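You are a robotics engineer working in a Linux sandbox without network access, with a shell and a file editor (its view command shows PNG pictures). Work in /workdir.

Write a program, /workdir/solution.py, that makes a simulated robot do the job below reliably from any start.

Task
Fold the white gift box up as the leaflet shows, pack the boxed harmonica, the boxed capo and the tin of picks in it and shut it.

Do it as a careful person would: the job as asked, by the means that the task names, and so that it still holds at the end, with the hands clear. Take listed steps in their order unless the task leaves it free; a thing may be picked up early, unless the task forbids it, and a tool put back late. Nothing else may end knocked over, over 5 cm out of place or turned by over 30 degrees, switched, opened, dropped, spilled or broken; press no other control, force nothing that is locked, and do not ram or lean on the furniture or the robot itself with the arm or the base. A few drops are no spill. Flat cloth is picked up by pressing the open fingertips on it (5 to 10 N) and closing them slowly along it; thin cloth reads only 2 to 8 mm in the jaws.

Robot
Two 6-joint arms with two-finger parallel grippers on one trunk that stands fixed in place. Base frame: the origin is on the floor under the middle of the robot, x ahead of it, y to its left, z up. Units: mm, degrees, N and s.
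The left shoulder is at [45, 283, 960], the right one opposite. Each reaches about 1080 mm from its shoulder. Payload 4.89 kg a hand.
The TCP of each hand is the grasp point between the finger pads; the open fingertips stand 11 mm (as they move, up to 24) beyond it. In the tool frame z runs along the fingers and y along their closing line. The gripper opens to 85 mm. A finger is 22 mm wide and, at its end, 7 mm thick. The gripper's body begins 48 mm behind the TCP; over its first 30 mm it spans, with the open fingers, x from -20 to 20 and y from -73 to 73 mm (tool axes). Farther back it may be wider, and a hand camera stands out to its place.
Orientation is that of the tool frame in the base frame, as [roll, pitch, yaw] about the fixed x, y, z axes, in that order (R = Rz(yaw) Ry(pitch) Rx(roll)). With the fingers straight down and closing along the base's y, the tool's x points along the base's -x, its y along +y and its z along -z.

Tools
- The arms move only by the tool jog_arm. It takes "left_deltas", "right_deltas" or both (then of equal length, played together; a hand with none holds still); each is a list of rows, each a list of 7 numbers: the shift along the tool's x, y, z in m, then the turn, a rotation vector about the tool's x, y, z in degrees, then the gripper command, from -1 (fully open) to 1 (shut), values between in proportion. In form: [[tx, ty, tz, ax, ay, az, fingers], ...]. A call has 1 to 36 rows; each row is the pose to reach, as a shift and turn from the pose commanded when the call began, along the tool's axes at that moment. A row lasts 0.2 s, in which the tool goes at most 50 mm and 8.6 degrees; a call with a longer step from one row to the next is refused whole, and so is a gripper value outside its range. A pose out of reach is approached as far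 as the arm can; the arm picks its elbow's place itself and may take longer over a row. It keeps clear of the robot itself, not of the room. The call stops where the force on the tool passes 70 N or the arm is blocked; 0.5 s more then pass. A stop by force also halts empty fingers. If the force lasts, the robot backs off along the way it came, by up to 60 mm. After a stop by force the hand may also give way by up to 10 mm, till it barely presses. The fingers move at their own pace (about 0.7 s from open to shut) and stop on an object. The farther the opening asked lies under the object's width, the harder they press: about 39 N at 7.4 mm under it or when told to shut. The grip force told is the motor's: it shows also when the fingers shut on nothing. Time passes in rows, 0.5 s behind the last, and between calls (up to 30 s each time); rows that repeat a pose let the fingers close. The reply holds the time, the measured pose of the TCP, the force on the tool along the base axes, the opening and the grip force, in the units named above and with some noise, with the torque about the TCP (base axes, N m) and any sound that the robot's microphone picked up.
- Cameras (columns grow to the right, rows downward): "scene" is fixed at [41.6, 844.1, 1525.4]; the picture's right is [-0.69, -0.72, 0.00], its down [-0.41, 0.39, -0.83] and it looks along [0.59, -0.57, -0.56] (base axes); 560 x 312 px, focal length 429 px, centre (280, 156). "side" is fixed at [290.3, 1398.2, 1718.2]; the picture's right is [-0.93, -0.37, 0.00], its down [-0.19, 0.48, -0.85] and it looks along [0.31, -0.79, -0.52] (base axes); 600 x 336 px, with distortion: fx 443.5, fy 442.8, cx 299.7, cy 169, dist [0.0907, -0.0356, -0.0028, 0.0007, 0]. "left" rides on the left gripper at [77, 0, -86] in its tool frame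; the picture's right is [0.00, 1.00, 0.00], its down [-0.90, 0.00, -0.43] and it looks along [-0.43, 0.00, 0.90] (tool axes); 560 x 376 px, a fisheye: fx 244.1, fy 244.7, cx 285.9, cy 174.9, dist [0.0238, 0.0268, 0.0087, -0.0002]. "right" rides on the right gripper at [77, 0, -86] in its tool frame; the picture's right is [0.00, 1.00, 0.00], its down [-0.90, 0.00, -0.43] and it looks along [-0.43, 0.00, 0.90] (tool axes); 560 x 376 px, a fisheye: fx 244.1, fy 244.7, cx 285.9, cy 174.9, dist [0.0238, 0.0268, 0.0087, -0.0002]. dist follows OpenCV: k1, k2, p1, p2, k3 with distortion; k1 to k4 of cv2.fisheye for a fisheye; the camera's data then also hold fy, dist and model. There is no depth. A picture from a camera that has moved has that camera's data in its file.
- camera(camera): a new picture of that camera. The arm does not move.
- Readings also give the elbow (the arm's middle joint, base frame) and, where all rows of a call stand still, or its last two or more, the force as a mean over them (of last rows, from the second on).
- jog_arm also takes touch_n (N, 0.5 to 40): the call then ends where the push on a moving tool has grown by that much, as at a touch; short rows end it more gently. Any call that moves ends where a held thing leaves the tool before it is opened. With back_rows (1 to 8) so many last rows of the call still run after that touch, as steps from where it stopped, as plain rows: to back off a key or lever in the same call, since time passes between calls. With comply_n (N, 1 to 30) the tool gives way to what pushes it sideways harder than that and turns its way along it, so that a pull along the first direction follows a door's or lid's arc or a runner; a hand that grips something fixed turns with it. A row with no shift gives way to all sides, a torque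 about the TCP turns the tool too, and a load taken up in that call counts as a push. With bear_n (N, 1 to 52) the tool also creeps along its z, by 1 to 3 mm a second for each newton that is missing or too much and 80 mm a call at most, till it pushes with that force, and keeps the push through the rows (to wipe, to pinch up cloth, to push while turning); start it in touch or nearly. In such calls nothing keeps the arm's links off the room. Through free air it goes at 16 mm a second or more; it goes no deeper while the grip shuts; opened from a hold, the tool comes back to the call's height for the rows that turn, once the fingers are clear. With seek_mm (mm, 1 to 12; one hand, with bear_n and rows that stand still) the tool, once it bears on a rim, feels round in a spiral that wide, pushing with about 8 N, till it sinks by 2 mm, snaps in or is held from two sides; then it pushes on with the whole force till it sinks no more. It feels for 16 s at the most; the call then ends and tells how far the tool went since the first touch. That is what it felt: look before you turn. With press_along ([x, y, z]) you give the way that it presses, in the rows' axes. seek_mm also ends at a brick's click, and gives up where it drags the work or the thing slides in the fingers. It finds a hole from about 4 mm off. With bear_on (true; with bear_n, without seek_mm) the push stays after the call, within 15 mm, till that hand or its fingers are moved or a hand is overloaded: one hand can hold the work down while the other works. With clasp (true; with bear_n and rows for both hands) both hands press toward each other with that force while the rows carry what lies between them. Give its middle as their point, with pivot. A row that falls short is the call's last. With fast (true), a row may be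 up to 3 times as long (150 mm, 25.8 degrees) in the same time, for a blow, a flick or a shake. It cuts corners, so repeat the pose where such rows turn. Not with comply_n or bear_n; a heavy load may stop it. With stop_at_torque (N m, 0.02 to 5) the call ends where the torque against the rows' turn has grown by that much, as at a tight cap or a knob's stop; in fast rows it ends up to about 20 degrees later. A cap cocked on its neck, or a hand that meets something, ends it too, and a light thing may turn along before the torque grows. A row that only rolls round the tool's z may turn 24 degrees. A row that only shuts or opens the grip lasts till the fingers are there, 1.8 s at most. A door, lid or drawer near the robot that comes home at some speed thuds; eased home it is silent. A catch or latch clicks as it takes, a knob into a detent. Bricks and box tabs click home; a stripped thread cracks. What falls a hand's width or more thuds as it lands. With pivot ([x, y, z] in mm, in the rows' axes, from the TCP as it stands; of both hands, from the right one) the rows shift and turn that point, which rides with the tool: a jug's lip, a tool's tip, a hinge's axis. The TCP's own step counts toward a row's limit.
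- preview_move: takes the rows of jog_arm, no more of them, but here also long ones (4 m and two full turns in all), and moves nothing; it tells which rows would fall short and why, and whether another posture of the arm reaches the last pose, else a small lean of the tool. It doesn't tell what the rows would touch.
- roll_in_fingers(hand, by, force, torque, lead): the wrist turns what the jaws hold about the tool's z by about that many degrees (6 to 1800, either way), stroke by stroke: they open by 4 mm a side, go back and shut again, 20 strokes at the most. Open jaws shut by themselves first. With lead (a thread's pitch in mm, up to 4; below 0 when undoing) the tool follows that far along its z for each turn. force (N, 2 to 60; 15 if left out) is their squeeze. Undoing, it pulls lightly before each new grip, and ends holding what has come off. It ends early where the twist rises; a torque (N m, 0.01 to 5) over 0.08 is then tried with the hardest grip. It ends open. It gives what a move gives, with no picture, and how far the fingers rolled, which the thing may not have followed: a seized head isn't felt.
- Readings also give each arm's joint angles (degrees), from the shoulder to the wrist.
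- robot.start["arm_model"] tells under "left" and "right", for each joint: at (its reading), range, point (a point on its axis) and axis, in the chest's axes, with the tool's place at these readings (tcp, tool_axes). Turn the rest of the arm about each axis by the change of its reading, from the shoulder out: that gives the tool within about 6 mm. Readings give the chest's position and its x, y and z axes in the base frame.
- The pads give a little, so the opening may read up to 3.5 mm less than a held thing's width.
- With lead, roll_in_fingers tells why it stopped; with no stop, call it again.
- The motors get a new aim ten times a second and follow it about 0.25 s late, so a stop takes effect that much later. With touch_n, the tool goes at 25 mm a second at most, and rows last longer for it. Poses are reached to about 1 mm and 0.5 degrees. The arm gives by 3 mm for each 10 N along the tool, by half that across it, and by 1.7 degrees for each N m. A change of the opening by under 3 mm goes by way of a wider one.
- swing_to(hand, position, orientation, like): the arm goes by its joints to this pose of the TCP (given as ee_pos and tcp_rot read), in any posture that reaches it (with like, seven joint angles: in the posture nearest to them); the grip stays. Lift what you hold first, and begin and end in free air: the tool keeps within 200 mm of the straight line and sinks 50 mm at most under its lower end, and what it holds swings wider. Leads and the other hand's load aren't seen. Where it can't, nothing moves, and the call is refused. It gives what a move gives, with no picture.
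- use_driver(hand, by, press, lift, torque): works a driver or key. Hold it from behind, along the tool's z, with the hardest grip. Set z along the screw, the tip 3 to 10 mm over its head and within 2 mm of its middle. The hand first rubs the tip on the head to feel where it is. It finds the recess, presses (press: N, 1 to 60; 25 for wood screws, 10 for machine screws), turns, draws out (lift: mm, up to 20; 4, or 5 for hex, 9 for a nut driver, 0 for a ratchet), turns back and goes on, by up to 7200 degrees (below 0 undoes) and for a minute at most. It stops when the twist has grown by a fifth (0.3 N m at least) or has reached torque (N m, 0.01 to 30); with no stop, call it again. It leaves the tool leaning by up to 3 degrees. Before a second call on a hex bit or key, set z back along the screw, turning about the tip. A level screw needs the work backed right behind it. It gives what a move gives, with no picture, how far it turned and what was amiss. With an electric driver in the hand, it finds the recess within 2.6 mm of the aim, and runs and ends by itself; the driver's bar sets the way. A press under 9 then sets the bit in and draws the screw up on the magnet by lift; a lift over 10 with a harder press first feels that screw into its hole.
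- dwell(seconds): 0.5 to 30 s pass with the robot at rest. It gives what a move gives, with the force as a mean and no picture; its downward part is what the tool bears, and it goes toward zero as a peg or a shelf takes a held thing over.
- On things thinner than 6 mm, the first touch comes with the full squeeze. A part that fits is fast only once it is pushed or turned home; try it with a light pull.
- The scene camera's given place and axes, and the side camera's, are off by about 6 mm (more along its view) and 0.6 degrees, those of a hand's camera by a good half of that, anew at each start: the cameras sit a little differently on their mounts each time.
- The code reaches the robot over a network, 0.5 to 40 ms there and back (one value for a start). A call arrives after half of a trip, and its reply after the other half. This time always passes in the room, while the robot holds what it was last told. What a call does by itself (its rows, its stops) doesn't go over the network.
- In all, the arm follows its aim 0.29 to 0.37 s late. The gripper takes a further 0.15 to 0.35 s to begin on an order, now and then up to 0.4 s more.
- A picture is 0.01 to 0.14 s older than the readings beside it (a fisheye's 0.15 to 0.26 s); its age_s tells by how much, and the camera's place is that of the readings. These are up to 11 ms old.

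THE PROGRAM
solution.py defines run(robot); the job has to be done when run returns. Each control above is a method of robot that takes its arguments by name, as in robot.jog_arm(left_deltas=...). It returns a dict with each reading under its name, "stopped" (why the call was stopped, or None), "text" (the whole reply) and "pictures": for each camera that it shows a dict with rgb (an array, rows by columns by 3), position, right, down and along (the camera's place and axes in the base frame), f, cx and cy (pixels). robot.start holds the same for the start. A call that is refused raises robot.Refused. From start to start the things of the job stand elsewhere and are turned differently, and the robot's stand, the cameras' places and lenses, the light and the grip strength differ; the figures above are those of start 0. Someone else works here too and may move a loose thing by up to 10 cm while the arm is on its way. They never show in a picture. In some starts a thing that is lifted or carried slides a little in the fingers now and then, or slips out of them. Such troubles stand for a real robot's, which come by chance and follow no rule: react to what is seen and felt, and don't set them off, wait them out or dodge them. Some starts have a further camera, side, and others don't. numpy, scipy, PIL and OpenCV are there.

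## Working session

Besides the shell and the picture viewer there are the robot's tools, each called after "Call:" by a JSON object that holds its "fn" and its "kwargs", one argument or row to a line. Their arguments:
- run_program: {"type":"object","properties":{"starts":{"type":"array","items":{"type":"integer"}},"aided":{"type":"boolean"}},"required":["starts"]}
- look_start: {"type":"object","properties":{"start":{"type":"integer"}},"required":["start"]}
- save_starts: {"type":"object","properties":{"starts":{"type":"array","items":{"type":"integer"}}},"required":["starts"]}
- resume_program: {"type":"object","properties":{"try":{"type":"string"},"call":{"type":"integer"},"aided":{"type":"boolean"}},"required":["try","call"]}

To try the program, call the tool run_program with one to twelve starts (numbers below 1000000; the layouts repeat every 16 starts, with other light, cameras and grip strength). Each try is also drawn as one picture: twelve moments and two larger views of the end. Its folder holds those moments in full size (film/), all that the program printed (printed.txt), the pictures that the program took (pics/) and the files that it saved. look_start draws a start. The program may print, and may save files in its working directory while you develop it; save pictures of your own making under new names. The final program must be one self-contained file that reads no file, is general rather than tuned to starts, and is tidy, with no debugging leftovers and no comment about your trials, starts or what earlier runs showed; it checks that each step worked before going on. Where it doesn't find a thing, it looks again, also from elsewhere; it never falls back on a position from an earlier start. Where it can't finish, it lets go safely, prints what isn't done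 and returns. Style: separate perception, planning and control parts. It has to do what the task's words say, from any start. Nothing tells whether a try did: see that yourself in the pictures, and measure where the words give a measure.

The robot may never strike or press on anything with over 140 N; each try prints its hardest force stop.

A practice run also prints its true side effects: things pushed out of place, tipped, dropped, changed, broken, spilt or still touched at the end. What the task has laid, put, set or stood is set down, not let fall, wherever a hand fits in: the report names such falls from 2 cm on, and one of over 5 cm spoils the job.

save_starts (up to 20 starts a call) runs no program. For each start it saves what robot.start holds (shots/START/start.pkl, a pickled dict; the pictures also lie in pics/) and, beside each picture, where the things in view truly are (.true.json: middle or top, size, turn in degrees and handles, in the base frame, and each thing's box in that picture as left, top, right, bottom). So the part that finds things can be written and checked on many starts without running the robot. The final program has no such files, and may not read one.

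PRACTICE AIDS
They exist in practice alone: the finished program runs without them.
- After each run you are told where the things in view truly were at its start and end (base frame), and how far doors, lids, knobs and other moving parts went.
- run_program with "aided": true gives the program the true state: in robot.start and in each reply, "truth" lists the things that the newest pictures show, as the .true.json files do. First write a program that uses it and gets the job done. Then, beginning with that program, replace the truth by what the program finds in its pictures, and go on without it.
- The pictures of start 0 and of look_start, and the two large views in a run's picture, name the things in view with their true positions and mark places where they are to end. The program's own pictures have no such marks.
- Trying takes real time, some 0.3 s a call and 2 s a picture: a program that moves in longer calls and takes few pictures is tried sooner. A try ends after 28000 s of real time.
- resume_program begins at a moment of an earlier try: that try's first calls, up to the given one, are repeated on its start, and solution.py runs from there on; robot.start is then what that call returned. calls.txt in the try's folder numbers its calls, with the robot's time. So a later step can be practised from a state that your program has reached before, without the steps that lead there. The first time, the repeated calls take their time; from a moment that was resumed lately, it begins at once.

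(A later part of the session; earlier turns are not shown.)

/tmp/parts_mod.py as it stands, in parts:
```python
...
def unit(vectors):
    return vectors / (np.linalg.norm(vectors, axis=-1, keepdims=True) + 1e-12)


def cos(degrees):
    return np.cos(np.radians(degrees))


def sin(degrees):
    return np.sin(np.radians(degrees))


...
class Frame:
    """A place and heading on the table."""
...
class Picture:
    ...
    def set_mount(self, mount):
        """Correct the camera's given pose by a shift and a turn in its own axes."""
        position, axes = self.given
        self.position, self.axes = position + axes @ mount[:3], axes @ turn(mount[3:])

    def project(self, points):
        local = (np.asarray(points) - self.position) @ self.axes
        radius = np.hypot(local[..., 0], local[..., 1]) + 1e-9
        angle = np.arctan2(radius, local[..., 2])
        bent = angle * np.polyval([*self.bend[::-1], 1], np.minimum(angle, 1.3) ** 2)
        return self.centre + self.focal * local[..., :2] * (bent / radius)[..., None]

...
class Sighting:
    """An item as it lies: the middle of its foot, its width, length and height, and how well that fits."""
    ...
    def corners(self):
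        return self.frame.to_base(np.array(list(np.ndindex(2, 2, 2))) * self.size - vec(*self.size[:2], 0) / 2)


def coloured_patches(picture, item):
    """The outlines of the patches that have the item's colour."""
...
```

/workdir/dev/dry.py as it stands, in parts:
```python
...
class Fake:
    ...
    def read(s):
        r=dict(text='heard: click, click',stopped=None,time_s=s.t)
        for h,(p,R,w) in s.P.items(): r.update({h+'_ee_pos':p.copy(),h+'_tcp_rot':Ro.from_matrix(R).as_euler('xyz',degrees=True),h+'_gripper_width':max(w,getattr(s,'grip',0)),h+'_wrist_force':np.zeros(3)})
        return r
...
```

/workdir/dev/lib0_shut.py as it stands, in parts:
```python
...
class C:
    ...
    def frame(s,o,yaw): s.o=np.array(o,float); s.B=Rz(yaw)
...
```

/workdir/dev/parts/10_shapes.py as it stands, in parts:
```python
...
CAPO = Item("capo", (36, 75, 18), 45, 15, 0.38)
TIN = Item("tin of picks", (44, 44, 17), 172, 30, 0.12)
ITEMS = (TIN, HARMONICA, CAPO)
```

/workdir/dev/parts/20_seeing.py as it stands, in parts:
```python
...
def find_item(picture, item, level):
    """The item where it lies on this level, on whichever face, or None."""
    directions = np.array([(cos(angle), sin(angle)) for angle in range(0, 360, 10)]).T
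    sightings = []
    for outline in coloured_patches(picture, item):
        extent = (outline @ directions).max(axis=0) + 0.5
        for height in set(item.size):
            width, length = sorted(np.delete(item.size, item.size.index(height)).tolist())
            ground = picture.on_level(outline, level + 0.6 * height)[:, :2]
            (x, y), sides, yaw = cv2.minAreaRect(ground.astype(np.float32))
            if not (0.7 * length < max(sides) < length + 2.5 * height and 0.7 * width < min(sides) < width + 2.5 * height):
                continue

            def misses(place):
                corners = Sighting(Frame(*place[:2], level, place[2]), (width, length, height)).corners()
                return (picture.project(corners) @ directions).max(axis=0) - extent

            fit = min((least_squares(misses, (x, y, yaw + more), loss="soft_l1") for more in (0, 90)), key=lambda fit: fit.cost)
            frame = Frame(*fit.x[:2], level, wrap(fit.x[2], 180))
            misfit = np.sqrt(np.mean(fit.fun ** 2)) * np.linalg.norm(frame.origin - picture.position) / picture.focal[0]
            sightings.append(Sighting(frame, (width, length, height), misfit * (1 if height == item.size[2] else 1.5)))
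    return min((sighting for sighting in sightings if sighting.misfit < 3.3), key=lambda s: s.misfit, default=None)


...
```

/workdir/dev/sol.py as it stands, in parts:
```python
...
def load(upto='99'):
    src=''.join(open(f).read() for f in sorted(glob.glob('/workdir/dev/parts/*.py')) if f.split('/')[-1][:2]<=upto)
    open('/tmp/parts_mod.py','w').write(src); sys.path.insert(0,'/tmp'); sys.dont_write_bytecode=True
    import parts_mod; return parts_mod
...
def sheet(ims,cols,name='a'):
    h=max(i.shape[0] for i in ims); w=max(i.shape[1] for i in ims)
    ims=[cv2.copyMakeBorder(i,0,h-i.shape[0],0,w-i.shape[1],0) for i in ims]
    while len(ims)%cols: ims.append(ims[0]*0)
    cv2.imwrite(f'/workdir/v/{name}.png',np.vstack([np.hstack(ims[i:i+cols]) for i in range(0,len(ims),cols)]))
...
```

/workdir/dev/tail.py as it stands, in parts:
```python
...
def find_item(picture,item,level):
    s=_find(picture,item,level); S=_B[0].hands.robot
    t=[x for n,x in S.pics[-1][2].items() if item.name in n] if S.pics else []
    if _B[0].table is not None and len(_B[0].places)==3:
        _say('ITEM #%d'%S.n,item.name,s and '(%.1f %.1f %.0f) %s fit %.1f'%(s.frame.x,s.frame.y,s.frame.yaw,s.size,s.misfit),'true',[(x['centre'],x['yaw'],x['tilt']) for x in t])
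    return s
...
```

View /workdir/v/a.png

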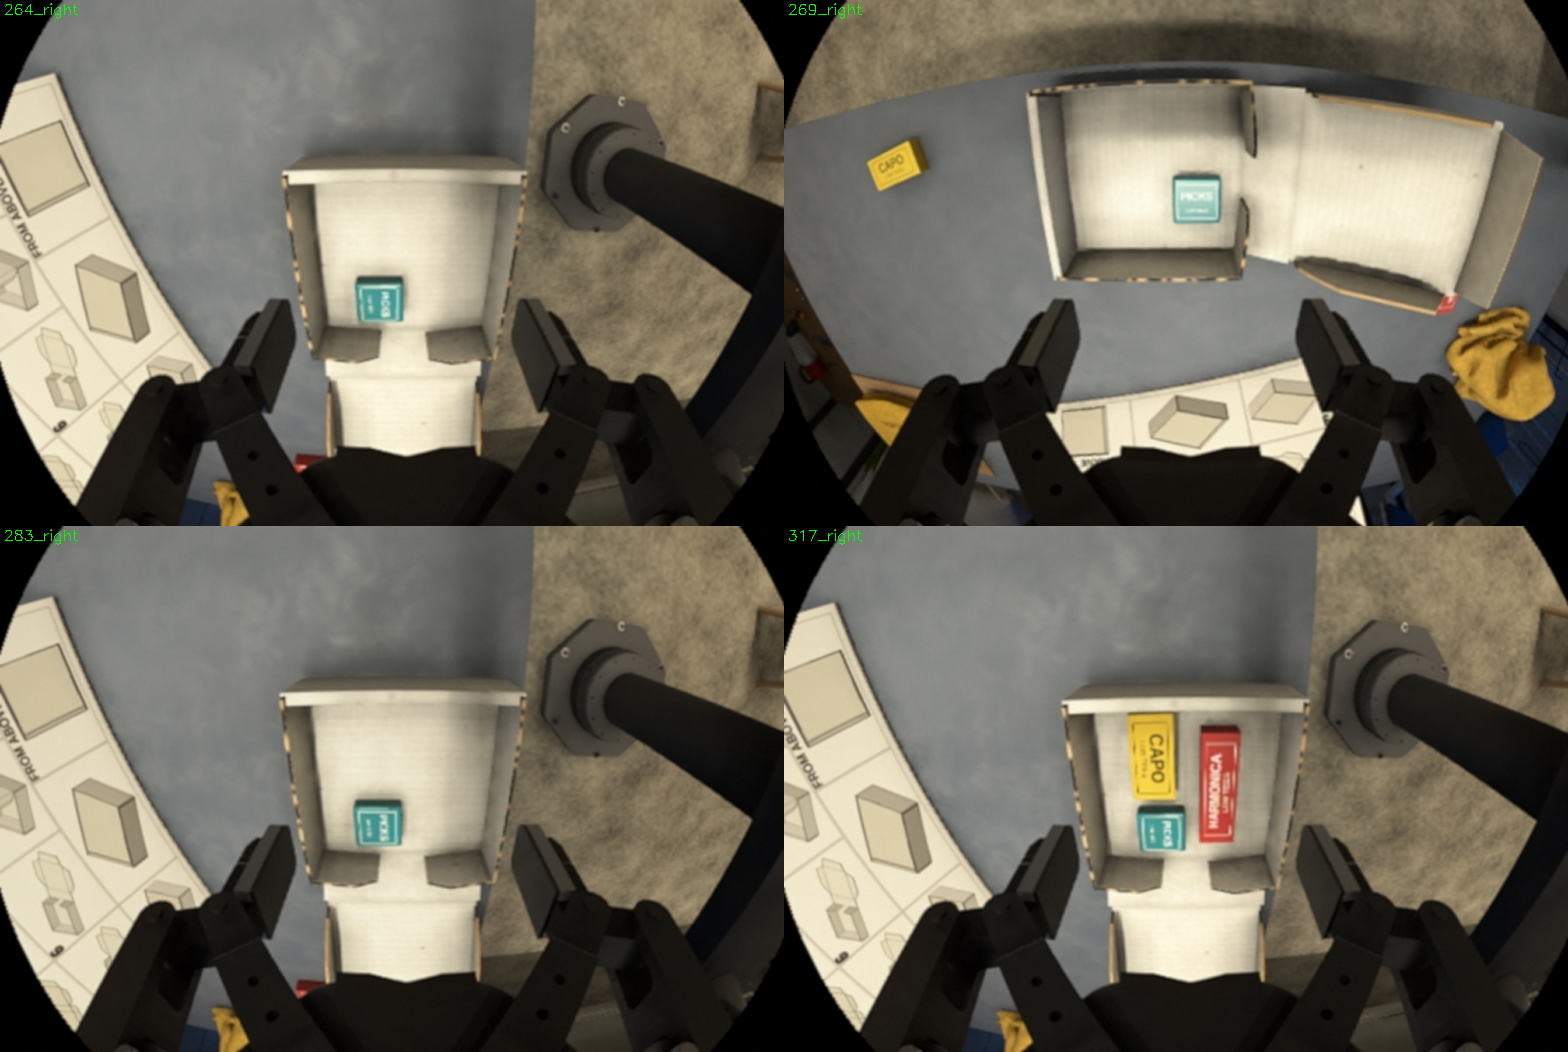

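```bash
cd /workdir && cat > dev/titem.py <<'EOF'
import sys,glob,pickle,json,numpy as np,cv2
sys.path.insert(0,'/workdir/dev'); import sol
S=sol.load()
def pictures(run):
    d=glob.glob('/workdir/runs/'+run)[0]
    T=[t for t in pickle.load(open(d+'/truths.pkl','rb')) if t[1] in('left','right')]
    F=[f for f in sorted(glob.glob(d+'/pics/*.png')) if ('left' in f[-12:] or 'right' in f[-12:]) and '/000_' not in f]
    st=pickle.load(open(d+'/state1.pkl','rb'))[1]
    # pictures that came with moves are not saved in truths: match from the end
    return d,T,F,st
if __name__=='__main__':
    rows=[];ims=[]
    for d in sorted(glob.glob('/workdir/runs/'+sys.argv[1]+'*')):
        d,T,F,st=pictures(d.split('/')[-1])
        assert len(T)==len(F),(len(T),len(F))
        for (n,cam,t),f in zip(T,F):
            p=sol.pic(S,f); p.set_mount(st['mounts'][cam]); p.cast=st['casts'][cam]
            for it in S.ITEMS:
                x=[v for k,v in t.items() if it.name in k]
                s=S.find_item(p,it,740+(2.8 if x and x[0]['centre'][2]-740-it.size[2]/2>1.5 else 0))
                if x:
                    c=np.array(x[0]['centre'],float); true=S.Sighting(S.Frame(c[0],c[1],c[2]-it.size[2]/2,x[0]['yaw']+90*(it is not S.TIN and 0)),it.size)
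                    px=p.project(c); dist=np.linalg.norm(c-p.position)
                    rows.append((d[-10:],f[-13:-4],it.name[:3],int(dist),px.round().astype(int).tolist(),s and round(s.misfit,1),s and round(float(np.hypot(s.frame.x-c[0],s.frame.y-c[1])),1),c[2]-740-it.size[2]/2>1.5,f))
                elif s: rows.append((d[-10:],f[-13:-4],it.name[:3],-1,None,round(s.misfit,1),(round(s.frame.x),round(s.frame.y)),False,f))
    pickle.dump(rows,open('/tmp/rows.pkl','wb'))
    for nm in('tin','har','cap'):
      for inbox in (0,1):
        R=[r for r in rows if r[2]==nm and 0<r[3]<400 and r[7]==inbox and 60<r[4][0]<500 and 25<r[4][1]<260]
        m=[r[5] for r in R if r[5] is not None]; e=[r[6] for r in R if r[5] is not None]
        print(nm,'inbox',inbox,'n',len(R),'found',len(m),'misfit',np.percentile(m,[10,50,90,100]).round(1),'err',np.percentile(e,[50,90,100]).round(1))
    print('ghosts',[r[:7] for r in rows if r[3]<0])
EOF
time python3 dev/titem.py 048
```

```text
tin inbox 0 n 65 found 64 misfit [0.7 1.1 1.6 2.1] err [1.  1.9 4.1]
tin inbox 1 n 85 found 48 misfit [2.7 3.  3.2 3.3] err [3.1 4.3 5.4]
har inbox 0 n 85 found 79 misfit [0.5 0.7 1.1 2.7] err [ 1.1  2.4 46.2]
har inbox 1 n 56 found 44 misfit [0.6 0.8 1.  1.1] err [1.1 1.6 2.6]
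cap inbox 0 n 55 found 55 misfit [0.4 0.6 1.3 2.4] err [ 0.8  1.9 32.3]
cap inbox 1 n 33 found 22 misfit [0.7 0.9 1.3 1.7] err [0.8 1.5 1.6]
ghosts []
real	0m41.264s
user	0m39.968s
sys	0m1.864s
```

```bash
cd /workdir && cat > /tmp/t.py <<'EOF'
import sys,pickle,numpy as np,cv2
sys.path.insert(0,'/workdir/dev'); import sol
S=sol.load()
rows=pickle.load(open('/tmp/rows.pkl','rb'))
R=[r for r in rows if r[2]=='tin' and 0<r[3]<400 and r[7] and 60<r[4][0]<500 and 25<r[4][1]<260][::7][:12]+[r for r in rows if r[2]=='tin' and 0<r[3]<400 and not r[7] and 60<r[4][0]<500 and 25<r[4][1]<260][::11][:6]
ims=[]
for r in R:
    f=r[8]; st=pickle.load(open(f.split('/pics')[0]+'/state1.pkl','rb'))[1]; p=sol.pic(S,f); p.set_mount(st['mounts'][p.hand]); p.cast=st['casts'][p.hand]
    k=4; im=cv2.resize(p.rgb[:,:,::-1].astype(np.uint8),None,fx=k,fy=k,interpolation=cv2.INTER_NEAREST)
    for o in S.coloured_patches(p,S.TIN): cv2.polylines(im,[(o*k+k//2).astype(np.int32)],True,(0,0,255),1)
    x,y=r[4]; im=cv2.copyMakeBorder(im,140,140,140,140,0); im=im[y*k+10:y*k+270,x*k+10:x*k+270].copy(); cv2.putText(im,'%s %s'%(r[0][-3:],r[5]),(3,14),0,0.5,(255,0,255),1); ims.append(im)
    print(r[0],p.cast.round(2),end='; ')
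sol.sheet(ims,6)
EOF
python3 /tmp/t.py
```

```text
48_start11 [0.99 1.   1.02]; 48_start11 [0.99 1.   1.02]; 48_start12 [0.93 0.99 1.08]; 48_start13 [1.01 1.01 0.99]; 48_start14 [1.03 0.99 0.98]; 048_start2 [1.02 1.   0.98]; 048_start3 [1.   1.01 0.99]; 048_start4 [0.97 0.99 1.04]; 048_start6 [0.99 0.99 1.02]; 048_start7 [0.96 0.97 1.07]; 048_start7 [0.96 0.97 1.07]; 048_start8 [0.89 0.97 1.13]; 48_start10 [1.01 0.99 1.01]; 48_start12 [0.98 0.99 1.03]; 48_start13 [0.98 1.01 1.01]; 048_start2 [0.97 1.02 1.01]; 048_start3 [1.11 0.99 0.9 ]; 048_start8 [0.99 0.97 1.04]; 
```

View /workdir/v/a.png

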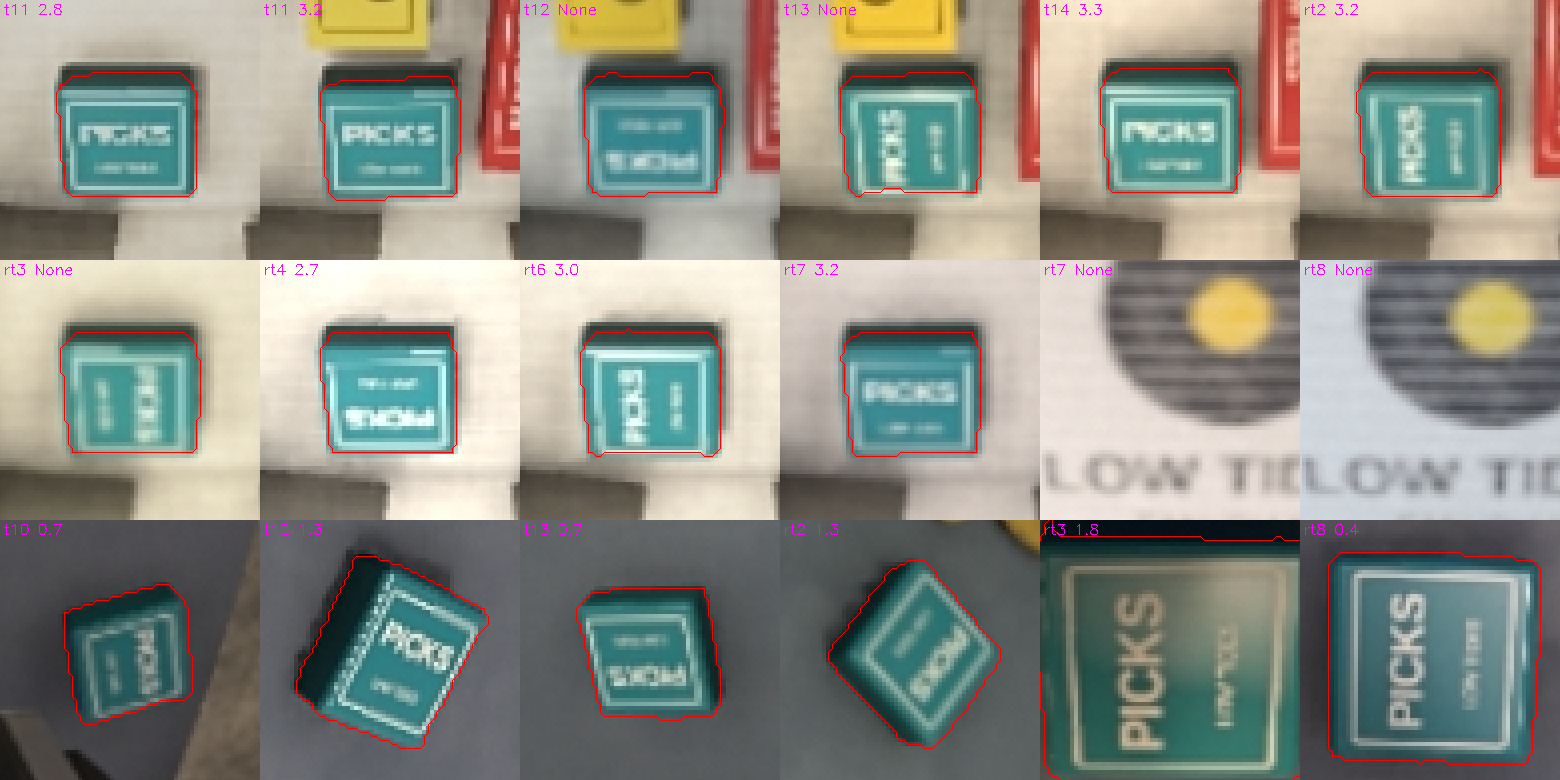

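```bash
cd /workdir && cat > /tmp/t2.py <<'EOF'
import sys,pickle,numpy as np,cv2
sys.path.insert(0,'/workdir/dev'); import sol
S=sol.load()
rows=pickle.load(open('/tmp/rows.pkl','rb'))
R=[r for r in rows if r[2]=='tin' and 0<r[3]<400 and r[7] and 60<r[4][0]<500 and 25<r[4][1]<260][::7][:10]
for r in R:
    f=r[8]; st=pickle.load(open(f.split('/pics')[0]+'/state1.pkl','rb'))[1]; p=sol.pic(S,f); p.cast=st['casts'][p.hand]
    c=cv2.GaussianBlur(p.rgb/p.cast,(0,0),0.7); hsv=cv2.cvtColor(c,cv2.COLOR_RGB2HSV); x,y=r[4]
    print(r[0],' '.join('%d/%.2f/%d'%tuple(hsv[yy,x]) for yy in range(y-17,y-9)))
EOF
python3 /tmp/t2.py
```

```text
48_start11 61/0.11/122 103/0.12/82 145/0.20/64 156/0.26/64 162/0.32/67 167/0.35/82 169/0.30/121 171/0.25/163
48_start11 48/0.14/94 72/0.12/67 105/0.13/54 130/0.15/53 150/0.24/55 166/0.38/61 173/0.46/86 176/0.49/119
48_start12 60/0.16/70 96/0.13/63 136/0.16/56 151/0.24/53 161/0.33/55 169/0.42/64 172/0.40/90 172/0.37/120
48_start13 60/0.15/78 104/0.12/61 142/0.17/55 154/0.23/54 160/0.29/57 162/0.30/73 161/0.22/118 157/0.15/176
48_start14 120/0.14/75 149/0.24/64 160/0.30/66 167/0.37/73 171/0.43/89 173/0.41/119 173/0.33/162 173/0.29/189
048_start2 83/0.11/95 136/0.16/69 157/0.25/64 166/0.32/68 170/0.40/78 173/0.46/99 175/0.47/122 175/0.44/140
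048_start3 75/0.11/110 122/0.12/78 152/0.23/67 164/0.30/70 170/0.38/81 174/0.44/99 174/0.45/122 173/0.40/147
048_start4 58/0.11/155 112/0.11/90 153/0.23/72 162/0.29/75 168/0.36/82 171/0.44/101 173/0.46/134 174/0.47/159
048_start6 80/0.12/100 136/0.16/70 155/0.24/68 162/0.29/72 166/0.34/80 167/0.32/106 164/0.23/163 160/0.15/224
048_start7 61/0.12/111 112/0.12/76 149/0.24/63 160/0.33/65 168/0.40/72 172/0.46/90 174/0.50/113 175/0.52/131
```

```bash
cd /workdir && cat > /tmp/t3.py <<'EOF'
import sys,pickle,numpy as np,cv2,glob
sys.path.insert(0,'/workdir/dev'); import sol,titem
S=titem.S
D=np.array([(S.cos(a),S.sin(a)) for a in range(0,360,45)]).T
for run in ('048_start11','048_start3','048_start6'):
    d,T,F,st=titem.pictures(run)
    for (n,cam,t),f in zip(T,F):
        p=sol.pic(S,f); p.set_mount(st['mounts'][cam]); p.cast=st['casts'][cam]
        for it in S.ITEMS:
            x=[v for k,v in t.items() if it.name in k]; s=S.find_item(p,it,742.8 if x and x[0]['centre'][2]-740-it.size[2]/2>1.5 else 740)
            if x and n>200 and it is S.TIN:
                c=np.array(x[0]['centre'],float); true=S.Sighting(S.Frame(c[0],c[1],c[2]-it.size[2]/2,x[0]['yaw']),it.size)
                P=S.coloured_patches(p,it)
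                if P and np.linalg.norm(c-p.position)<330:
                    o=min(P,key=lambda o:np.linalg.norm(o.mean(0)-p.project(c)))
                    print(run,n,int(np.linalg.norm(c-p.position)),x[0]['size'],c[2],s and round(s.misfit,1),((o@D).max(0)+.5-(p.project(true.corners())@D).max(0)).round(1))
EOF
python3 /tmp/t3.py
```

```text
048_start11 212 307 [44.0, 44.0, 17.0] 748.0 0.8 [ 0.8 -0.9  0.2 -0.7 -0.1 -1.1  0.3  0.2]
048_start11 215 306 [44.0, 44.0, 17.0] 748.0 0.7 [ 1.  -0.6  0.5 -0.8 -0.4 -1.5  0.   0.2]
048_start11 219 215 [44.0, 44.0, 17.0] 748.0 1.1 [ 4.7 -1.5 -0.4 -1.9  0.5 -1.5  0.5 -0.3]
048_start11 221 164 [44.0, 44.0, 17.0] 748.0 1.0 [ 1.7 -1.2  0.5 -1.4 -0.4 -3.4 -1.1 -1.6]
048_start11 231 320 [44.0, 44.0, 17.0] 751.0 2.8 [-0.1 -2.2 -0.6 -1.2  0.6 -3.2 -2.5 -4.8]
048_start11 232 321 [44.0, 44.0, 17.0] 751.0 2.9 [-0.2 -2.2 -0.7 -0.5  0.7 -3.9 -3.4 -4.8]
048_start11 245 318 [44.0, 44.0, 17.0] 751.0 2.7 [-0.6 -2.2 -0.5 -1.1  0.5 -3.5 -2.1 -3.9]
048_start11 246 318 [44.0, 44.0, 17.0] 751.0 2.5 [-0.6 -2.2  0.4 -0.4  0.6 -3.5 -3.1 -3.9]
048_start11 263 319 [44.0, 44.0, 17.0] 751.0 2.7 [-0.5 -1.8 -0.1 -0.7  0.7 -3.7 -2.4 -4.8]
048_start11 264 319 [44.0, 44.0, 17.0] 751.0 2.6 [-0.5 -1.9 -0.1 -0.8  0.7 -3.6 -2.4 -4. ]
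048_start11 277 317 [44.0, 44.0, 17.0] 751.0 3.1 [-0.1 -2.1  0.3 -0.9  0.1 -4.4 -3.8 -4.8]
048_start11 278 317 [44.0, 44.0, 17.0] 751.0 3.2 [-0.  -2.   0.2 -1.   0.1 -4.4 -3.8 -4.8]
048_start3 208 298 [44.0, 44.0, 17.0] 748.0 0.7 [-1.1 -1.  -0.5 -0.3 -0.  -0.6 -0.2 -0.8]
048_start3 211 297 [44.0, 44.0, 17.0] 748.0 0.7 [-1.1 -1.1 -0.7 -0.5  0.9  0.1 -0.2 -0.7]
048_start3 215 213 [44.0, 44.0, 17.0] 748.0 0.8 [ 0.4 -2.1 -1.1 -1.9  1.2 -0.2  1.8 -0.4]
048_start3 217 163 [44.0, 44.0, 17.0] 748.0 1.8 [ 0.8 -1.7 -0.5 -2.6 -0.7 -2.5 -1.3 -4.3]
048_start3 227 321 [44.0, 44.0, 17.0] 751.0 None [ 0.2 -2.3 -1.4 -2.1  0.3 -3.6 -2.6 -4.5]
048_start3 228 321 [44.0, 44.0, 17.0] 751.0 None [ 0.2 -2.3 -1.4 -2.1  0.3 -3.6 -2.6 -4.5]
048_start3 232 316 [44.0, 44.0, 17.0] 751.0 2.8 [-1.4 -2.7 -0.5 -1.8 -0.3 -2.9 -1.9 -2.9]
048_start3 245 318 [44.0, 44.0, 17.0] 751.0 None [ 0.  -2.9 -2.  -1.8  0.2 -3.5 -2.3 -4.5]
048_start3 246 318 [44.0, 44.0, 17.0] 751.0 None [ 0.  -2.9 -2.  -1.8  0.2 -3.4 -2.3 -4.5]
048_start3 263 322 [44.0, 44.0, 17.0] 751.0 None [ 0.1 -2.7 -1.8 -2.2  0.5 -3.8 -3.  -4.9]
048_start3 264 322 [44.0, 44.0, 17.0] 751.0 None [-0.  -2.8 -1.9 -2.2 -0.5 -3.7 -2.9 -4.2]
048_start3 277 319 [44.0, 44.0, 17.0] 751.0 None [-0.6 -2.9 -2.1 -2.1 -0.2 -3.5 -3.  -4.8]
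048_start3 278 318 [44.0, 44.0, 17.0] 751.0 None [-0.7 -2.9 -2.2 -2.1 -0.2 -3.4 -3.  -4.8]
048_start6 201 158 [44.0, 44.0, 17.0] 748.0 1.0 [ 1.  -2.4 -0.  -2.8 -0.2 -1.7  4.7 -0.3]
048_start6 211 313 [44.0, 44.0, 17.0] 751.0 3.0 [ 0.1 -2.  -1.  -1.5 -0.6 -4.5 -2.1 -4.1]
048_start6 212 313 [44.0, 44.0, 17.0] 751.0 3.1 [ 0.1 -2.  -2.1 -2.3 -0.6 -3.7 -2.  -3.3]
048_start6 227 313 [44.0, 44.0, 17.0] 751.0 3.2 [-0.3 -1.9 -1.5 -1.6 -0.2 -3.8 -3.6 -4.8]
048_start6 228 313 [44.0, 44.0, 17.0] 751.0 3.1 [-0.3 -1.9 -1.5 -1.6 -0.2 -3.8 -2.6 -4.7]
048_start6 241 313 [44.0, 44.0, 17.0] 751.0 None [-0.7 -2.4 -1.6 -1.4  0.2 -4.1 -3.2 -4.9]
048_start6 242 313 [44.0, 44.0, 17.0] 751.0 None [ 1.2 -1.8 -1.6 -2.1 -0.7 -4.  -3.2 -4.3]
```

```bash
cd /workdir && python3 - <<'EOF'
p='dev/parts/20_seeing.py'; s=open(p).read()
s=s.replace('''                return (picture.project(corners) @ directions).max(axis=0) - extent
''','''                off = (picture.project(corners) @ directions).max(axis=0) - extent
                return off - np.clip(off.mean(), 0, 2)  # a patch looks smaller on white card
''')
open(p,'w').write(s)
p='dev/parts/10_shapes.py'; s=open(p).read()
s=s.replace('(44, 44, 17), 172, 30, 0.12)','(44, 44, 17), 166, 36, 0.12)')
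open(p,'w').write(s)
EOF
python3 dev/titem.py 048; python3 - <<'EOF'
import pickle
rows=pickle.load(open('/tmp/rows.pkl','rb'))
print([r[:7] for r in rows if r[3]>0 and r[5] is not None and r[6]>6])
print([r[:6] for r in rows if r[3]>0 and r[5] is None and not r[7] and r[3]<330 and 60<r[4][0]<500 and 25<r[4][1]<260])
EOF
```

```text
tin inbox 0 n 65 found 64 misfit [0.5 0.7 1.1 2.1] err [1.  1.9 4. ]
tin inbox 1 n 85 found 74 misfit [1.  1.1 1.3 1.6] err [1.5 2.6 3.5]
har inbox 0 n 85 found 80 misfit [0.4 0.5 0.9 2.5] err [ 1.   2.4 45.9]
har inbox 1 n 56 found 44 misfit [0.5 0.5 0.6 0.7] err [1.  1.5 2.6]
cap inbox 0 n 55 found 55 misfit [0.4 0.5 0.9 1.6] err [ 0.9  1.9 32.9]
cap inbox 1 n 33 found 22 misfit [0.5 0.6 0.8 0.9] err [0.6 1.3 1.5]
ghosts []
[('48_start11', '003_right', 'har', 812, [521, 163], np.float64(1.5), 7.2), ('48_start11', '/300_left', 'har', 492, [270, 306], np.float64(2.2), 11.0), ('48_start11', '/314_left', 'har', 492, [268, 306], np.float64(2.6), 10.7), ('48_start11', '/314_left', 'cap', 516, [295, 314], np.float64(2.0), 14.3), ('48_start12', '/275_left', 'tin', 449, [293, 291], np.float64(3.2), 698.1), ('48_start12', '/292_left', 'har', 488, [268, 305], np.float64(2.6), 8.4), ('48_start12', '/309_left', 'tin', 451, [293, 290], np.float64(3.0), 702.1), ('48_start12', '/309_left', 'har', 488, [268, 305], np.float64(2.4), 8.1), ('48_start13', '143_right', 'tin', 633, [206, 338], np.float64(3.3), 11.9), ('48_start13', '/265_left', 'har', 486, [267, 305], np.float64(2.8), 10.0), ('48_start13', '/280_left', 'har', 486, [267, 305], np.float64(2.9), 9.2), ('48_start13', '/280_left', 'cap', 511, [295, 313], np.float64(1.8), 11.2), ('48_start14', '003_right', 'tin', 808, [524, 159], np.float64(1.7), 7.4), ('48_start14', '003_right', 'har', 837, [506, 201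], np.float64(1.0), 9.0), ('48_start14', '/257_left', 'har', 166, [227, 151], np.float64(0.7), 45.9), ('48_start14', '/309_left', 'cap', 518, [301, 311], np.float64(2.9), 7.8), ('048_start2', '003_right', 'har', 816, [544, 121], np.float64(1.7), 6.1), ('048_start2', '027_right', 'cap', 141, [267, 91], np.float64(0.4), 28.5), ('048_start2', '/283_left', 'har', 495, [272, 307], np.float64(2.6), 8.1), ('048_start2', '/298_left', 'har', 495, [272, 307], np.float64(2.5), 8.7), ('048_start2', '/298_left', 'cap', 517, [299, 314], np.float64(2.1), 13.6), ('048_start3', '/189_left', 'tin', 272, [294, 0], np.float64(2.3), 14.9), ('048_start3', '/208_left', 'tin', 270, [291, 1], np.float64(2.1), 14.3), ('048_start3', '/300_left', 'har', 492, [268, 305], np.float64(2.5), 10.6), ('048_start3', '/315_left', 'har', 492, [268, 305], np.float64(2.1), 10.5), ('048_start4', '/258_left', 'har', 495, [273, 306], np.float64(2.7), 9.7), ('048_start4', '264_right', 'cap', 180, [184, 176], np.float64(1.6), 32.9), ('048_start4', '/276_left', 'har', 495, [272, 306], np.float64(2.6), 9.4), ('048_start4', '/276_left', 'cap', 520, [299, 314], np.float64(1.9), 14.7), ('048_start6', '003_right', 'har', 815, [526, 163], np.float64(1.5), 8.0), ('048_start6', '/036_left', 'cap', 621, [348, 334], np.float64(1.6), 7.8), ('048_start6', '/233_left', 'har', 241, [329, 299], np.float64(3.3), 7.7), ('048_start6', '/259_left', 'har', 485, [271, 308], np.float64(2.4), 8.1), ('048_start6', '/274_left', 'har', 486, [269, 308], np.float64(2.5), 7.9), ('048_start6', '/274_left', 'cap', 508, [297, 315], np.float64(2.1), 12.4), ('048_start7', '/263_left', 'har', 494, [270, 306], np.float64(2.6), 7.7), ('048_start7', '/278_left', 'har', 493, [270, 306], np.float64(2.8), 8.1), ('048_start7', '/278_left', 'cap', 517, [297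, 313], np.float64(2.2), 11.8), ('048_start8', '/002_left', 'cap', 725, [52, 106], np.float64(1.6), 6.6), ('048_start8', '003_right', 'har', 837, [540, 146], np.float64(1.7), 9.0), ('048_start8', '/179_left', 'cap', 505, [285, 316], np.float64(3.1), 506.1), ('048_start8', '/186_left', 'cap', 506, [284, 317], np.float64(3.1), 505.7), ('048_start8', '/288_left', 'har', 494, [272, 304], np.float64(2.4), 10.6), ('048_start8', '292_right', 'tin', 397, [531, 170], np.float64(1.1), 6.8), ('048_start8', '/305_left', 'har', 494, [272, 304], np.float64(2.4), 11.0), ('048_start8', '/305_left', 'cap', 516, [298, 311], np.float64(1.6), 13.9), ('048_start9', '/261_left', 'har', 492, [270, 308], np.float64(2.5), 10.2), ('048_start9', '/275_left', 'har', 492, [269, 308], np.float64(2.6), 9.4), ('048_start9', '/275_left', 'cap', 517, [296, 316], np.float64(2.6), 9.3)]
[('48_start14', '/262_left', 'har', 203, [219, 41], None), ('048_start2', '/257_left', 'har', 267, [115, 253], None), ('048_start9', '/168_left', 'har', 276, [360, 28], None), ('048_start9', '/187_left', 'har', 276, [360, 28], None)]
```

```bash
cd /workdir && python3 - <<'EOF'
p='dev/parts/20_seeing.py'; s=open(p).read()
s=s.replace('''if sighting.misfit < 3.3)''','''if sighting.misfit < 2.6)''')
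s=s.replace('''            (x, y), sides, yaw = cv2.minAreaRect(ground.astype(np.float32))
            if not (0.7 * length < max(sides) < length + 2.5 * height and 0.7 * width < min(sides) < width + 2.5 * height):
                continue
''','''            (x, y), sides, yaw = cv2.minAreaRect(ground.astype(np.float32))
            is_below = unit(picture.position - (x, y, level))[2] > 0.55
            if not (is_below and all(0.7 * size < side < size + 2.5 * height for size, side in zip((width, length), sorted(sides)))):
                continue
''')
open(p,'w').write(s)
EOF
python3 dev/titem.py 048; python3 - <<'EOF'
import pickle
rows=pickle.load(open('/tmp/rows.pkl','rb'))
print([r[:7] for r in rows if r[3]>0 and r[5] is not None and r[6]>12])
import collections
# every item must be found in the survey pictures of each start
c=collections.Counter((r[0],r[2]) for r in rows if r[3]>0 and r[5] is not None and int(r[1].strip('/')[:3])<=14)
print(len(c),sorted(c.values()))
EOF
```

```text
tin inbox 0 n 65 found 64 misfit [0.5 0.7 1.1 2.1] err [1.  1.9 4. ]
tin inbox 1 n 85 found 74 misfit [1.  1.1 1.3 1.6] err [1.5 2.6 3.5]
har inbox 0 n 85 found 80 misfit [0.4 0.5 0.9 2.5] err [ 1.   2.4 45.9]
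har inbox 1 n 56 found 44 misfit [0.5 0.5 0.6 0.7] err [1.  1.5 2.6]
cap inbox 0 n 55 found 55 misfit [0.4 0.5 0.9 1.6] err [ 0.9  1.9 32.9]
cap inbox 1 n 33 found 22 misfit [0.5 0.6 0.8 0.9] err [0.6 1.3 1.5]
ghosts []
[('48_start14', '/257_left', 'har', 166, [227, 151], np.float64(0.7), 45.9), ('048_start2', '027_right', 'cap', 141, [267, 91], np.float64(0.4), 28.5), ('048_start3', '/189_left', 'tin', 272, [294, 0], np.float64(2.3), 14.9), ('048_start3', '/208_left', 'tin', 270, [291, 1], np.float64(2.1), 14.3), ('048_start4', '264_right', 'cap', 180, [184, 176], np.float64(1.6), 32.9)]
36 [2, 2, 2, 3, 3, 3, 3, 3, 3, 3, 3, 3, 3, 3, 3, 3, 3, 3, 4, 4, 4, 4, 4, 4, 4, 4, 4, 4, 4, 4, 4, 4, 4, 4, 4, 4]
```

```bash
cd /workdir; dev/b
```

```text
(no output)
```

Call:
{"fn": "run_program", "kwargs": {
  "starts": [16,17,21,31,26,18,19,20,22,23,24,25],
  "aided": true
}}

```text
start 16: the program ran to its end; ended at 774 s after 296 calls; force stops 0; side effects: none; picture: runs/052_start16/film.png
truly, at the start (base frame, mm): white gift box middle [833.0, -120.0, 741.0], turned 37.0 degrees; boxed harmonica middle [766.0, 389.0, 750.0], turned 127.0 degrees; white gift box inside top [832.0, -118.0, 743.0], turned 37.0 degrees; boxed capo middle [803.0, -343.0, 749.0], turned -118.0 degrees; tin of picks middle [919.0, 384.0, 748.0], turned 149.0 degrees; white gift box left side middle [747.0, -185.0, 741.0], turned to -0.0 degrees (shut 90.0, open 0.0); white gift box left back ear middle [679.0, -95.0, 741.0], turned to 0.0 degrees (shut 90.0, open 0.0); white gift box left front ear middle [815.0, -274.0, 741.0], turned to -0.0 degrees (shut 90.0, open 0.0); white gift box back wall middle [765.0, -29.0, 741.0], turned to -0.0 degrees (shut 90.0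, open 0.0); white gift box left lid wing middle [620.0, 1.0, 741.0], turned to 0.0 degrees (shut 90.0, open 0.0); white gift box front wall middle [902.0, -210.0, 741.0], turned to -0.0 degrees (shut 90.0, open 0.0); white gift box lid flap middle [637.0, 139.0, 741.0], turned to -0.0 degrees (shut 90.0, open 0.0); white gift box wall top middle [920.0, -234.0, 741.0], turned to -0.0 degrees (shut 90.0, open 0.0); white gift box right lid wing middle [775.0, 119.0, 741.0], turned to 0.0 degrees (shut 90.0, open 0.0); white gift box inner wall middle [937.0, -257.0, 741.0], turned to -0.0 degrees (shut 90.0, open 0.0); white gift box lid middle [700.0, 57.0, 741.0], turned to -0.0 degrees (shut 90.0, open 0.0)
truly, at the end (base frame, mm): white gift box middle [777.0, -78.0, 741.0], turned -1.0 degrees; boxed harmonica middle [749.0, -79.0, 753.0], turned -3.0 degrees; white gift box inside top [777.0, -76.0, 743.0], turned -1.0 degrees; boxed capo middle [802.0, -105.0, 752.0], turned -1.0 degrees; tin of picks middle [797.0, -34.0, 751.0], turned 178.0 degrees; white gift box wall top middle [775.0, -161.0, 795.0], turned to 79.3 degrees (shut 90.0, open 0.0); white gift box left front ear middle [722.0, -160.0, 768.0], turned to 89.6 degrees (shut 90.0, open 0.0); white gift box front wall middle [775.0, -165.0, 768.0], turned to 89.6 degrees (shut 90.0, open 0.0); white gift box inner wall middle [775.0, -158.0, 770.0], turned to 99.8 degrees (shut 90.0, open 0.0); white gift box lid flap middle [775.0, -154.0, 766.0], turned to 86.7 degrees (shut 90.0, open 0.0); white gift box right front ear middle [827.0, -162.0, 768.0], turned to 89.6 degrees (shut 90.0, open 0.0); white gift box lid middle [777.0, -72.0, 791.0], turned to 93.3 degrees (shut 90.0, open 0.0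); white gift box left lid wing middle [701.0, -73.0, 770.0], turned to 93.3 degrees (shut 90.0, open 0.0); white gift box left side middle [695.0, -76.0, 768.0], turned to 89.5 degrees (shut 90.0, open 0.0); white gift box right lid wing middle [852.0, -76.0, 770.0], turned to 94.5 degrees (shut 90.0, open 0.0); white gift box right side middle [858.0, -80.0, 768.0], turned to 89.5 degrees (shut 90.0, open 0.0)
truly, parts that move: white gift box left side turns from 90 (shut) to 0 (open) degrees: -0 at the start, -0 to 149.7 on the way, 89.5 at the end; white gift box left back ear turns from 90 (shut) to 0 (open) degrees: 0 at the start, -40.7 to 157.5 on the way, 89.6 at the end; white gift box left front ear turns from 90 (shut) to 0 (open) degrees: -0 at the start, -40.7 to 154.7 on the way, 89.6 at the end; white gift box back wall turns from 90 (shut) to 0 (open) degrees: -0 at the start, -0.2 to 90.5 on the way, 89 at the end; white gift box left lid wing turns from 90 (shut) to 0 (open) degrees: 0 at the start, -0.7 to 165.1 on the way, 93.3 at the end; white gift box front wall turns from 90 (shut) to 0 (open) degrees: -0 at the start, -0.1 to 90.6 on the way, 89.6 at the end; white gift box lid flap turns from 90 (shut) to 0 (open) degrees: -0 at the start, -0 to 138.2 on the way, 86.7 at the end; white gift box wall top turns from 90 (shut) to 0 (open) degrees: -0 at the start, -0 to 81.3 on the way, 79.3 at the end
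OK 0:29s 1:97s 2:266s 3:300s 4:366s 5:414s 6:512s 7:577s 8:667s 9:770s

start 17: the program ran to its end; ended at 799 s after 324 calls; force stops 0; side effects: none; picture: runs/052_start17/film.png
truly, at the start (base frame, mm): white gift box middle [846.0, -147.0, 741.0], turned 13.0 degrees; boxed harmonica middle [789.0, 303.0, 750.0], turned 168.0 degrees; white gift box inside top [846.0, -146.0, 743.0], turned 13.0 degrees; boxed capo middle [898.0, -417.0, 749.0], turned -103.0 degrees; tin of picks middle [912.0, 454.0, 748.0], turned -70.0 degrees; white gift box left front ear middle [766.0, -282.0, 741.0], turned to -0.0 degrees (shut 90.0, open 0.0); white gift box left side middle [741.0, -172.0, 741.0], turned to -0.0 degrees (shut 90.0, open 0.0); white gift box left back ear middle [715.0, -62.0, 741.0], turned to 0.0 degrees (shut 90.0, open 0.0); white gift box front wall middle [872.0, -258.0, 741.0], turned to -0.0 degrees (shut 90.0, open 0.0); white gift box wall top middle [879.0, -287.0, 741.0], turned to -0.0 degrees (shut 90.0, open 0.0); white gift box inner wall middle [885.0, -316.0, 741.0], turned to -0.0 degrees (shut 90.0, open 0.0); white gift box left lid wing middle [700.0, 49.0, 741.0], turned to 0.0 degrees (shut 90.0, open 0.0); white gift box lid flap middle [772.0, 169.0, 741.0], turned to -0.0 degrees (shut 90.0, open 0.0); white gift box back wall middle [820.0, -37.0, 741.0], turned to -0.0 degrees (shut 90.0, open 0.0)
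truly, at the end (base frame, mm): white gift box middle [828.0, -76.0, 741.0], turned 0.0 degrees; boxed harmonica middle [801.0, -75.0, 753.0], turned 179.0 degrees; white gift box inside top [828.0, -74.0, 743.0], turned 0.0 degrees; boxed capo middle [854.0, -105.0, 752.0], turned 0.0 degrees; tin of picks middle [847.0, -30.0, 751.0], turned -180.0 degrees; white gift box wall top middle [828.0, -159.0, 795.0], turned to 82.3 degrees (shut 90.0, open 0.0); white gift box left front ear middle [776.0, -159.0, 768.0], turned to 89.6 degrees (shut 90.0, open 0.0); white gift box front wall middle [828.0, -163.0, 768.0], turned to 89.5 degrees (shut 90.0, open 0.0); white gift box inner wall middle [828.0, -156.0, 769.0], turned to 96.8 degrees (shut 90.0, open 0.0); white gift box lid flap middle [828.0, -151.0, 766.0], turned to 85.4 degrees (shut 90.0, open 0.0); white gift box left side middle [747.0, -76.0, 768.0], turned to 89.7 degrees (shut 90.0, open 0.0); white gift box left lid wing middle [752.0, -71.0, 771.0], turned to 91.7 degrees (shut 90.0, open 0.0); white gift box right front ear middle [880.0, -160.0, 768.0], turned to 89.6 degrees (shut 90.0, open 0.0); white gift box lid middle [828.0, -69.0, 791.0], turned to 94.5 degrees (shut 90.0, open 0.0); white gift box left back ear middle [776.0, 8.0, 768.0], turned to 89.5 degrees (shut 90.0, open 0.0); white gift box right lid wing middle [904.0, -72.0, 771.0], turned to 93.8 degrees (shut 90.0, open 0.0)
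truly, parts that move: white gift box left front ear turns from 90 (shut) to 0 (open) degrees: -0 at the start, -27.9 to 156.5 on the way, 89.6 at the end; white gift box left side turns from 90 (shut) to 0 (open) degrees: -0 at the start, -0 to 146.6 on the way, 89.7 at the end; white gift box left back ear turns from 90 (shut) to 0 (open) degrees: 0 at the start, -27.9 to 160.2 on the way, 89.5 at the end; white gift box front wall turns from 90 (shut) to 0 (open) degrees: -0 at the start, -0.1 to 90.5 on the way, 89.5 at the end; white gift box wall top turns from 90 (shut) to 0 (open) degrees: -0 at the start, -0 to 96.7 on the way, 82.3 at the end; white gift box inner wall turns from 90 (shut) to 0 (open) degrees: -0 at the start, -0 to 108 on the way, 96.8 at the end; white gift box left lid wing turns from 90 (shut) to 0 (open) degrees: 0 at the start, -0.1 to 163.1 on the way, 91.7 at the end; white gift box lid flap turns from 90 (shut) to 0 (open) degrees: -0 at the start, -0 to 137.3 on the way, 85.4 at the end
OK 0:27s 1:98s 2:266s 3:298s 4:360s 5:407s 6:502s 7:544s 8:630s 9:795s

start 21: the program ran to its end; ended at 742 s after 290 calls; force stops 0; side effects: none; picture: runs/052_start21/film.png
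truly, at the start (base frame, mm): white gift box middle [774.0, -118.0, 741.0], turned 0.0 degrees; boxed harmonica middle [674.0, 309.0, 750.0], turned 19.0 degrees; white gift box inside top [774.0, -116.0, 743.0], turned 0.0 degrees; boxed capo middle [728.0, -374.0, 749.0], turned -173.0 degrees; tin of picks middle [794.0, 473.0, 748.0], turned -106.0 degrees; white gift box left front ear middle [666.0, -230.0, 741.0], turned to -0.0 degrees (shut 90.0, open 0.0); white gift box wall top middle [773.0, -261.0, 741.0], turned to -0.0 degrees (shut 90.0, open 0.0); white gift box inner wall middle [773.0, -291.0, 741.0], turned to -0.0 degrees (shut 90.0, open 0.0); white gift box front wall middle [774.0, -231.0, 741.0], turned to -0.0 degrees (shut 90.0, open 0.0); white gift box left side middle [666.0, -117.0, 741.0], turned to -0.0 degrees (shut 90.0, open 0.0); white gift box right front ear middle [882.0, -231.0, 741.0], turned to -0.0 degrees (shut 90.0, open 0.0); white gift box left back ear middle [667.0, -5.0, 741.0], turned to 0.0 degrees (shut 90.0, open 0.0); white gift box right side middle [883.0, -119.0, 741.0], turned to -0.0 degrees (shut 90.0, open 0.0); white gift box back wall middle [775.0, -5.0, 741.0], turned to -0.0 degrees (shut 90.0, open 0.0); white gift box left lid wing middle [678.0, 107.0, 741.0], turned to 0.0 degrees (shut 90.0, open 0.0); white gift box lid flap middle [777.0, 207.0, 741.0], turned to -0.0 degrees (shut 90.0, open 0.0)
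truly, at the end (base frame, mm): white gift box middle [721.0, -78.0, 741.0], turned -2.0 degrees; boxed harmonica middle [692.0, -77.0, 753.0], turned -3.0 degrees; white gift box inside top [721.0, -76.0, 743.0], turned -2.0 degrees; boxed capo middle [745.0, -106.0, 752.0], turned 178.0 degrees; tin of picks middle [739.0, -39.0, 751.0], turned -92.0 degrees; white gift box wall top middle [718.0, -161.0, 795.0], turned to 78.3 degrees (shut 90.0, open 0.0); white gift box front wall middle [717.0, -165.0, 768.0], turned to 89.6 degrees (shut 90.0, open 0.0); white gift box inner wall middle [718.0, -157.0, 770.0], turned to 100.8 degrees (shut 90.0, open 0.0); white gift box right front ear middle [770.0, -163.0, 768.0], turned to 89.6 degrees (shut 90.0, open 0.0); white gift box lid flap middle [718.0, -153.0, 766.0], turned to 86.2 degrees (shut 90.0, open 0.0); white gift box left front ear middle [665.0, -159.0, 768.0], turned to 89.6 degrees (shut 90.0, open 0.0); white gift box lid middle [721.0, -71.0, 791.0], turned to 93.8 degrees (shut 90.0, open 0.0); white gift box right lid wing middle [796.0, -77.0, 771.0], turned to 95.5 degrees (shut 90.0, open 0.0); white gift box right side middle [802.0, -81.0, 768.0], turned to 89.6 degrees (shut 90.0, open 0.0); white gift box left lid wing middle [645.0, -71.0, 771.0], turned to 94.7 degrees (shut 90.0, open 0.0); white gift box left side middle [639.0, -75.0, 768.0], turned to 89.6 degrees (shut 90.0, open 0.0)
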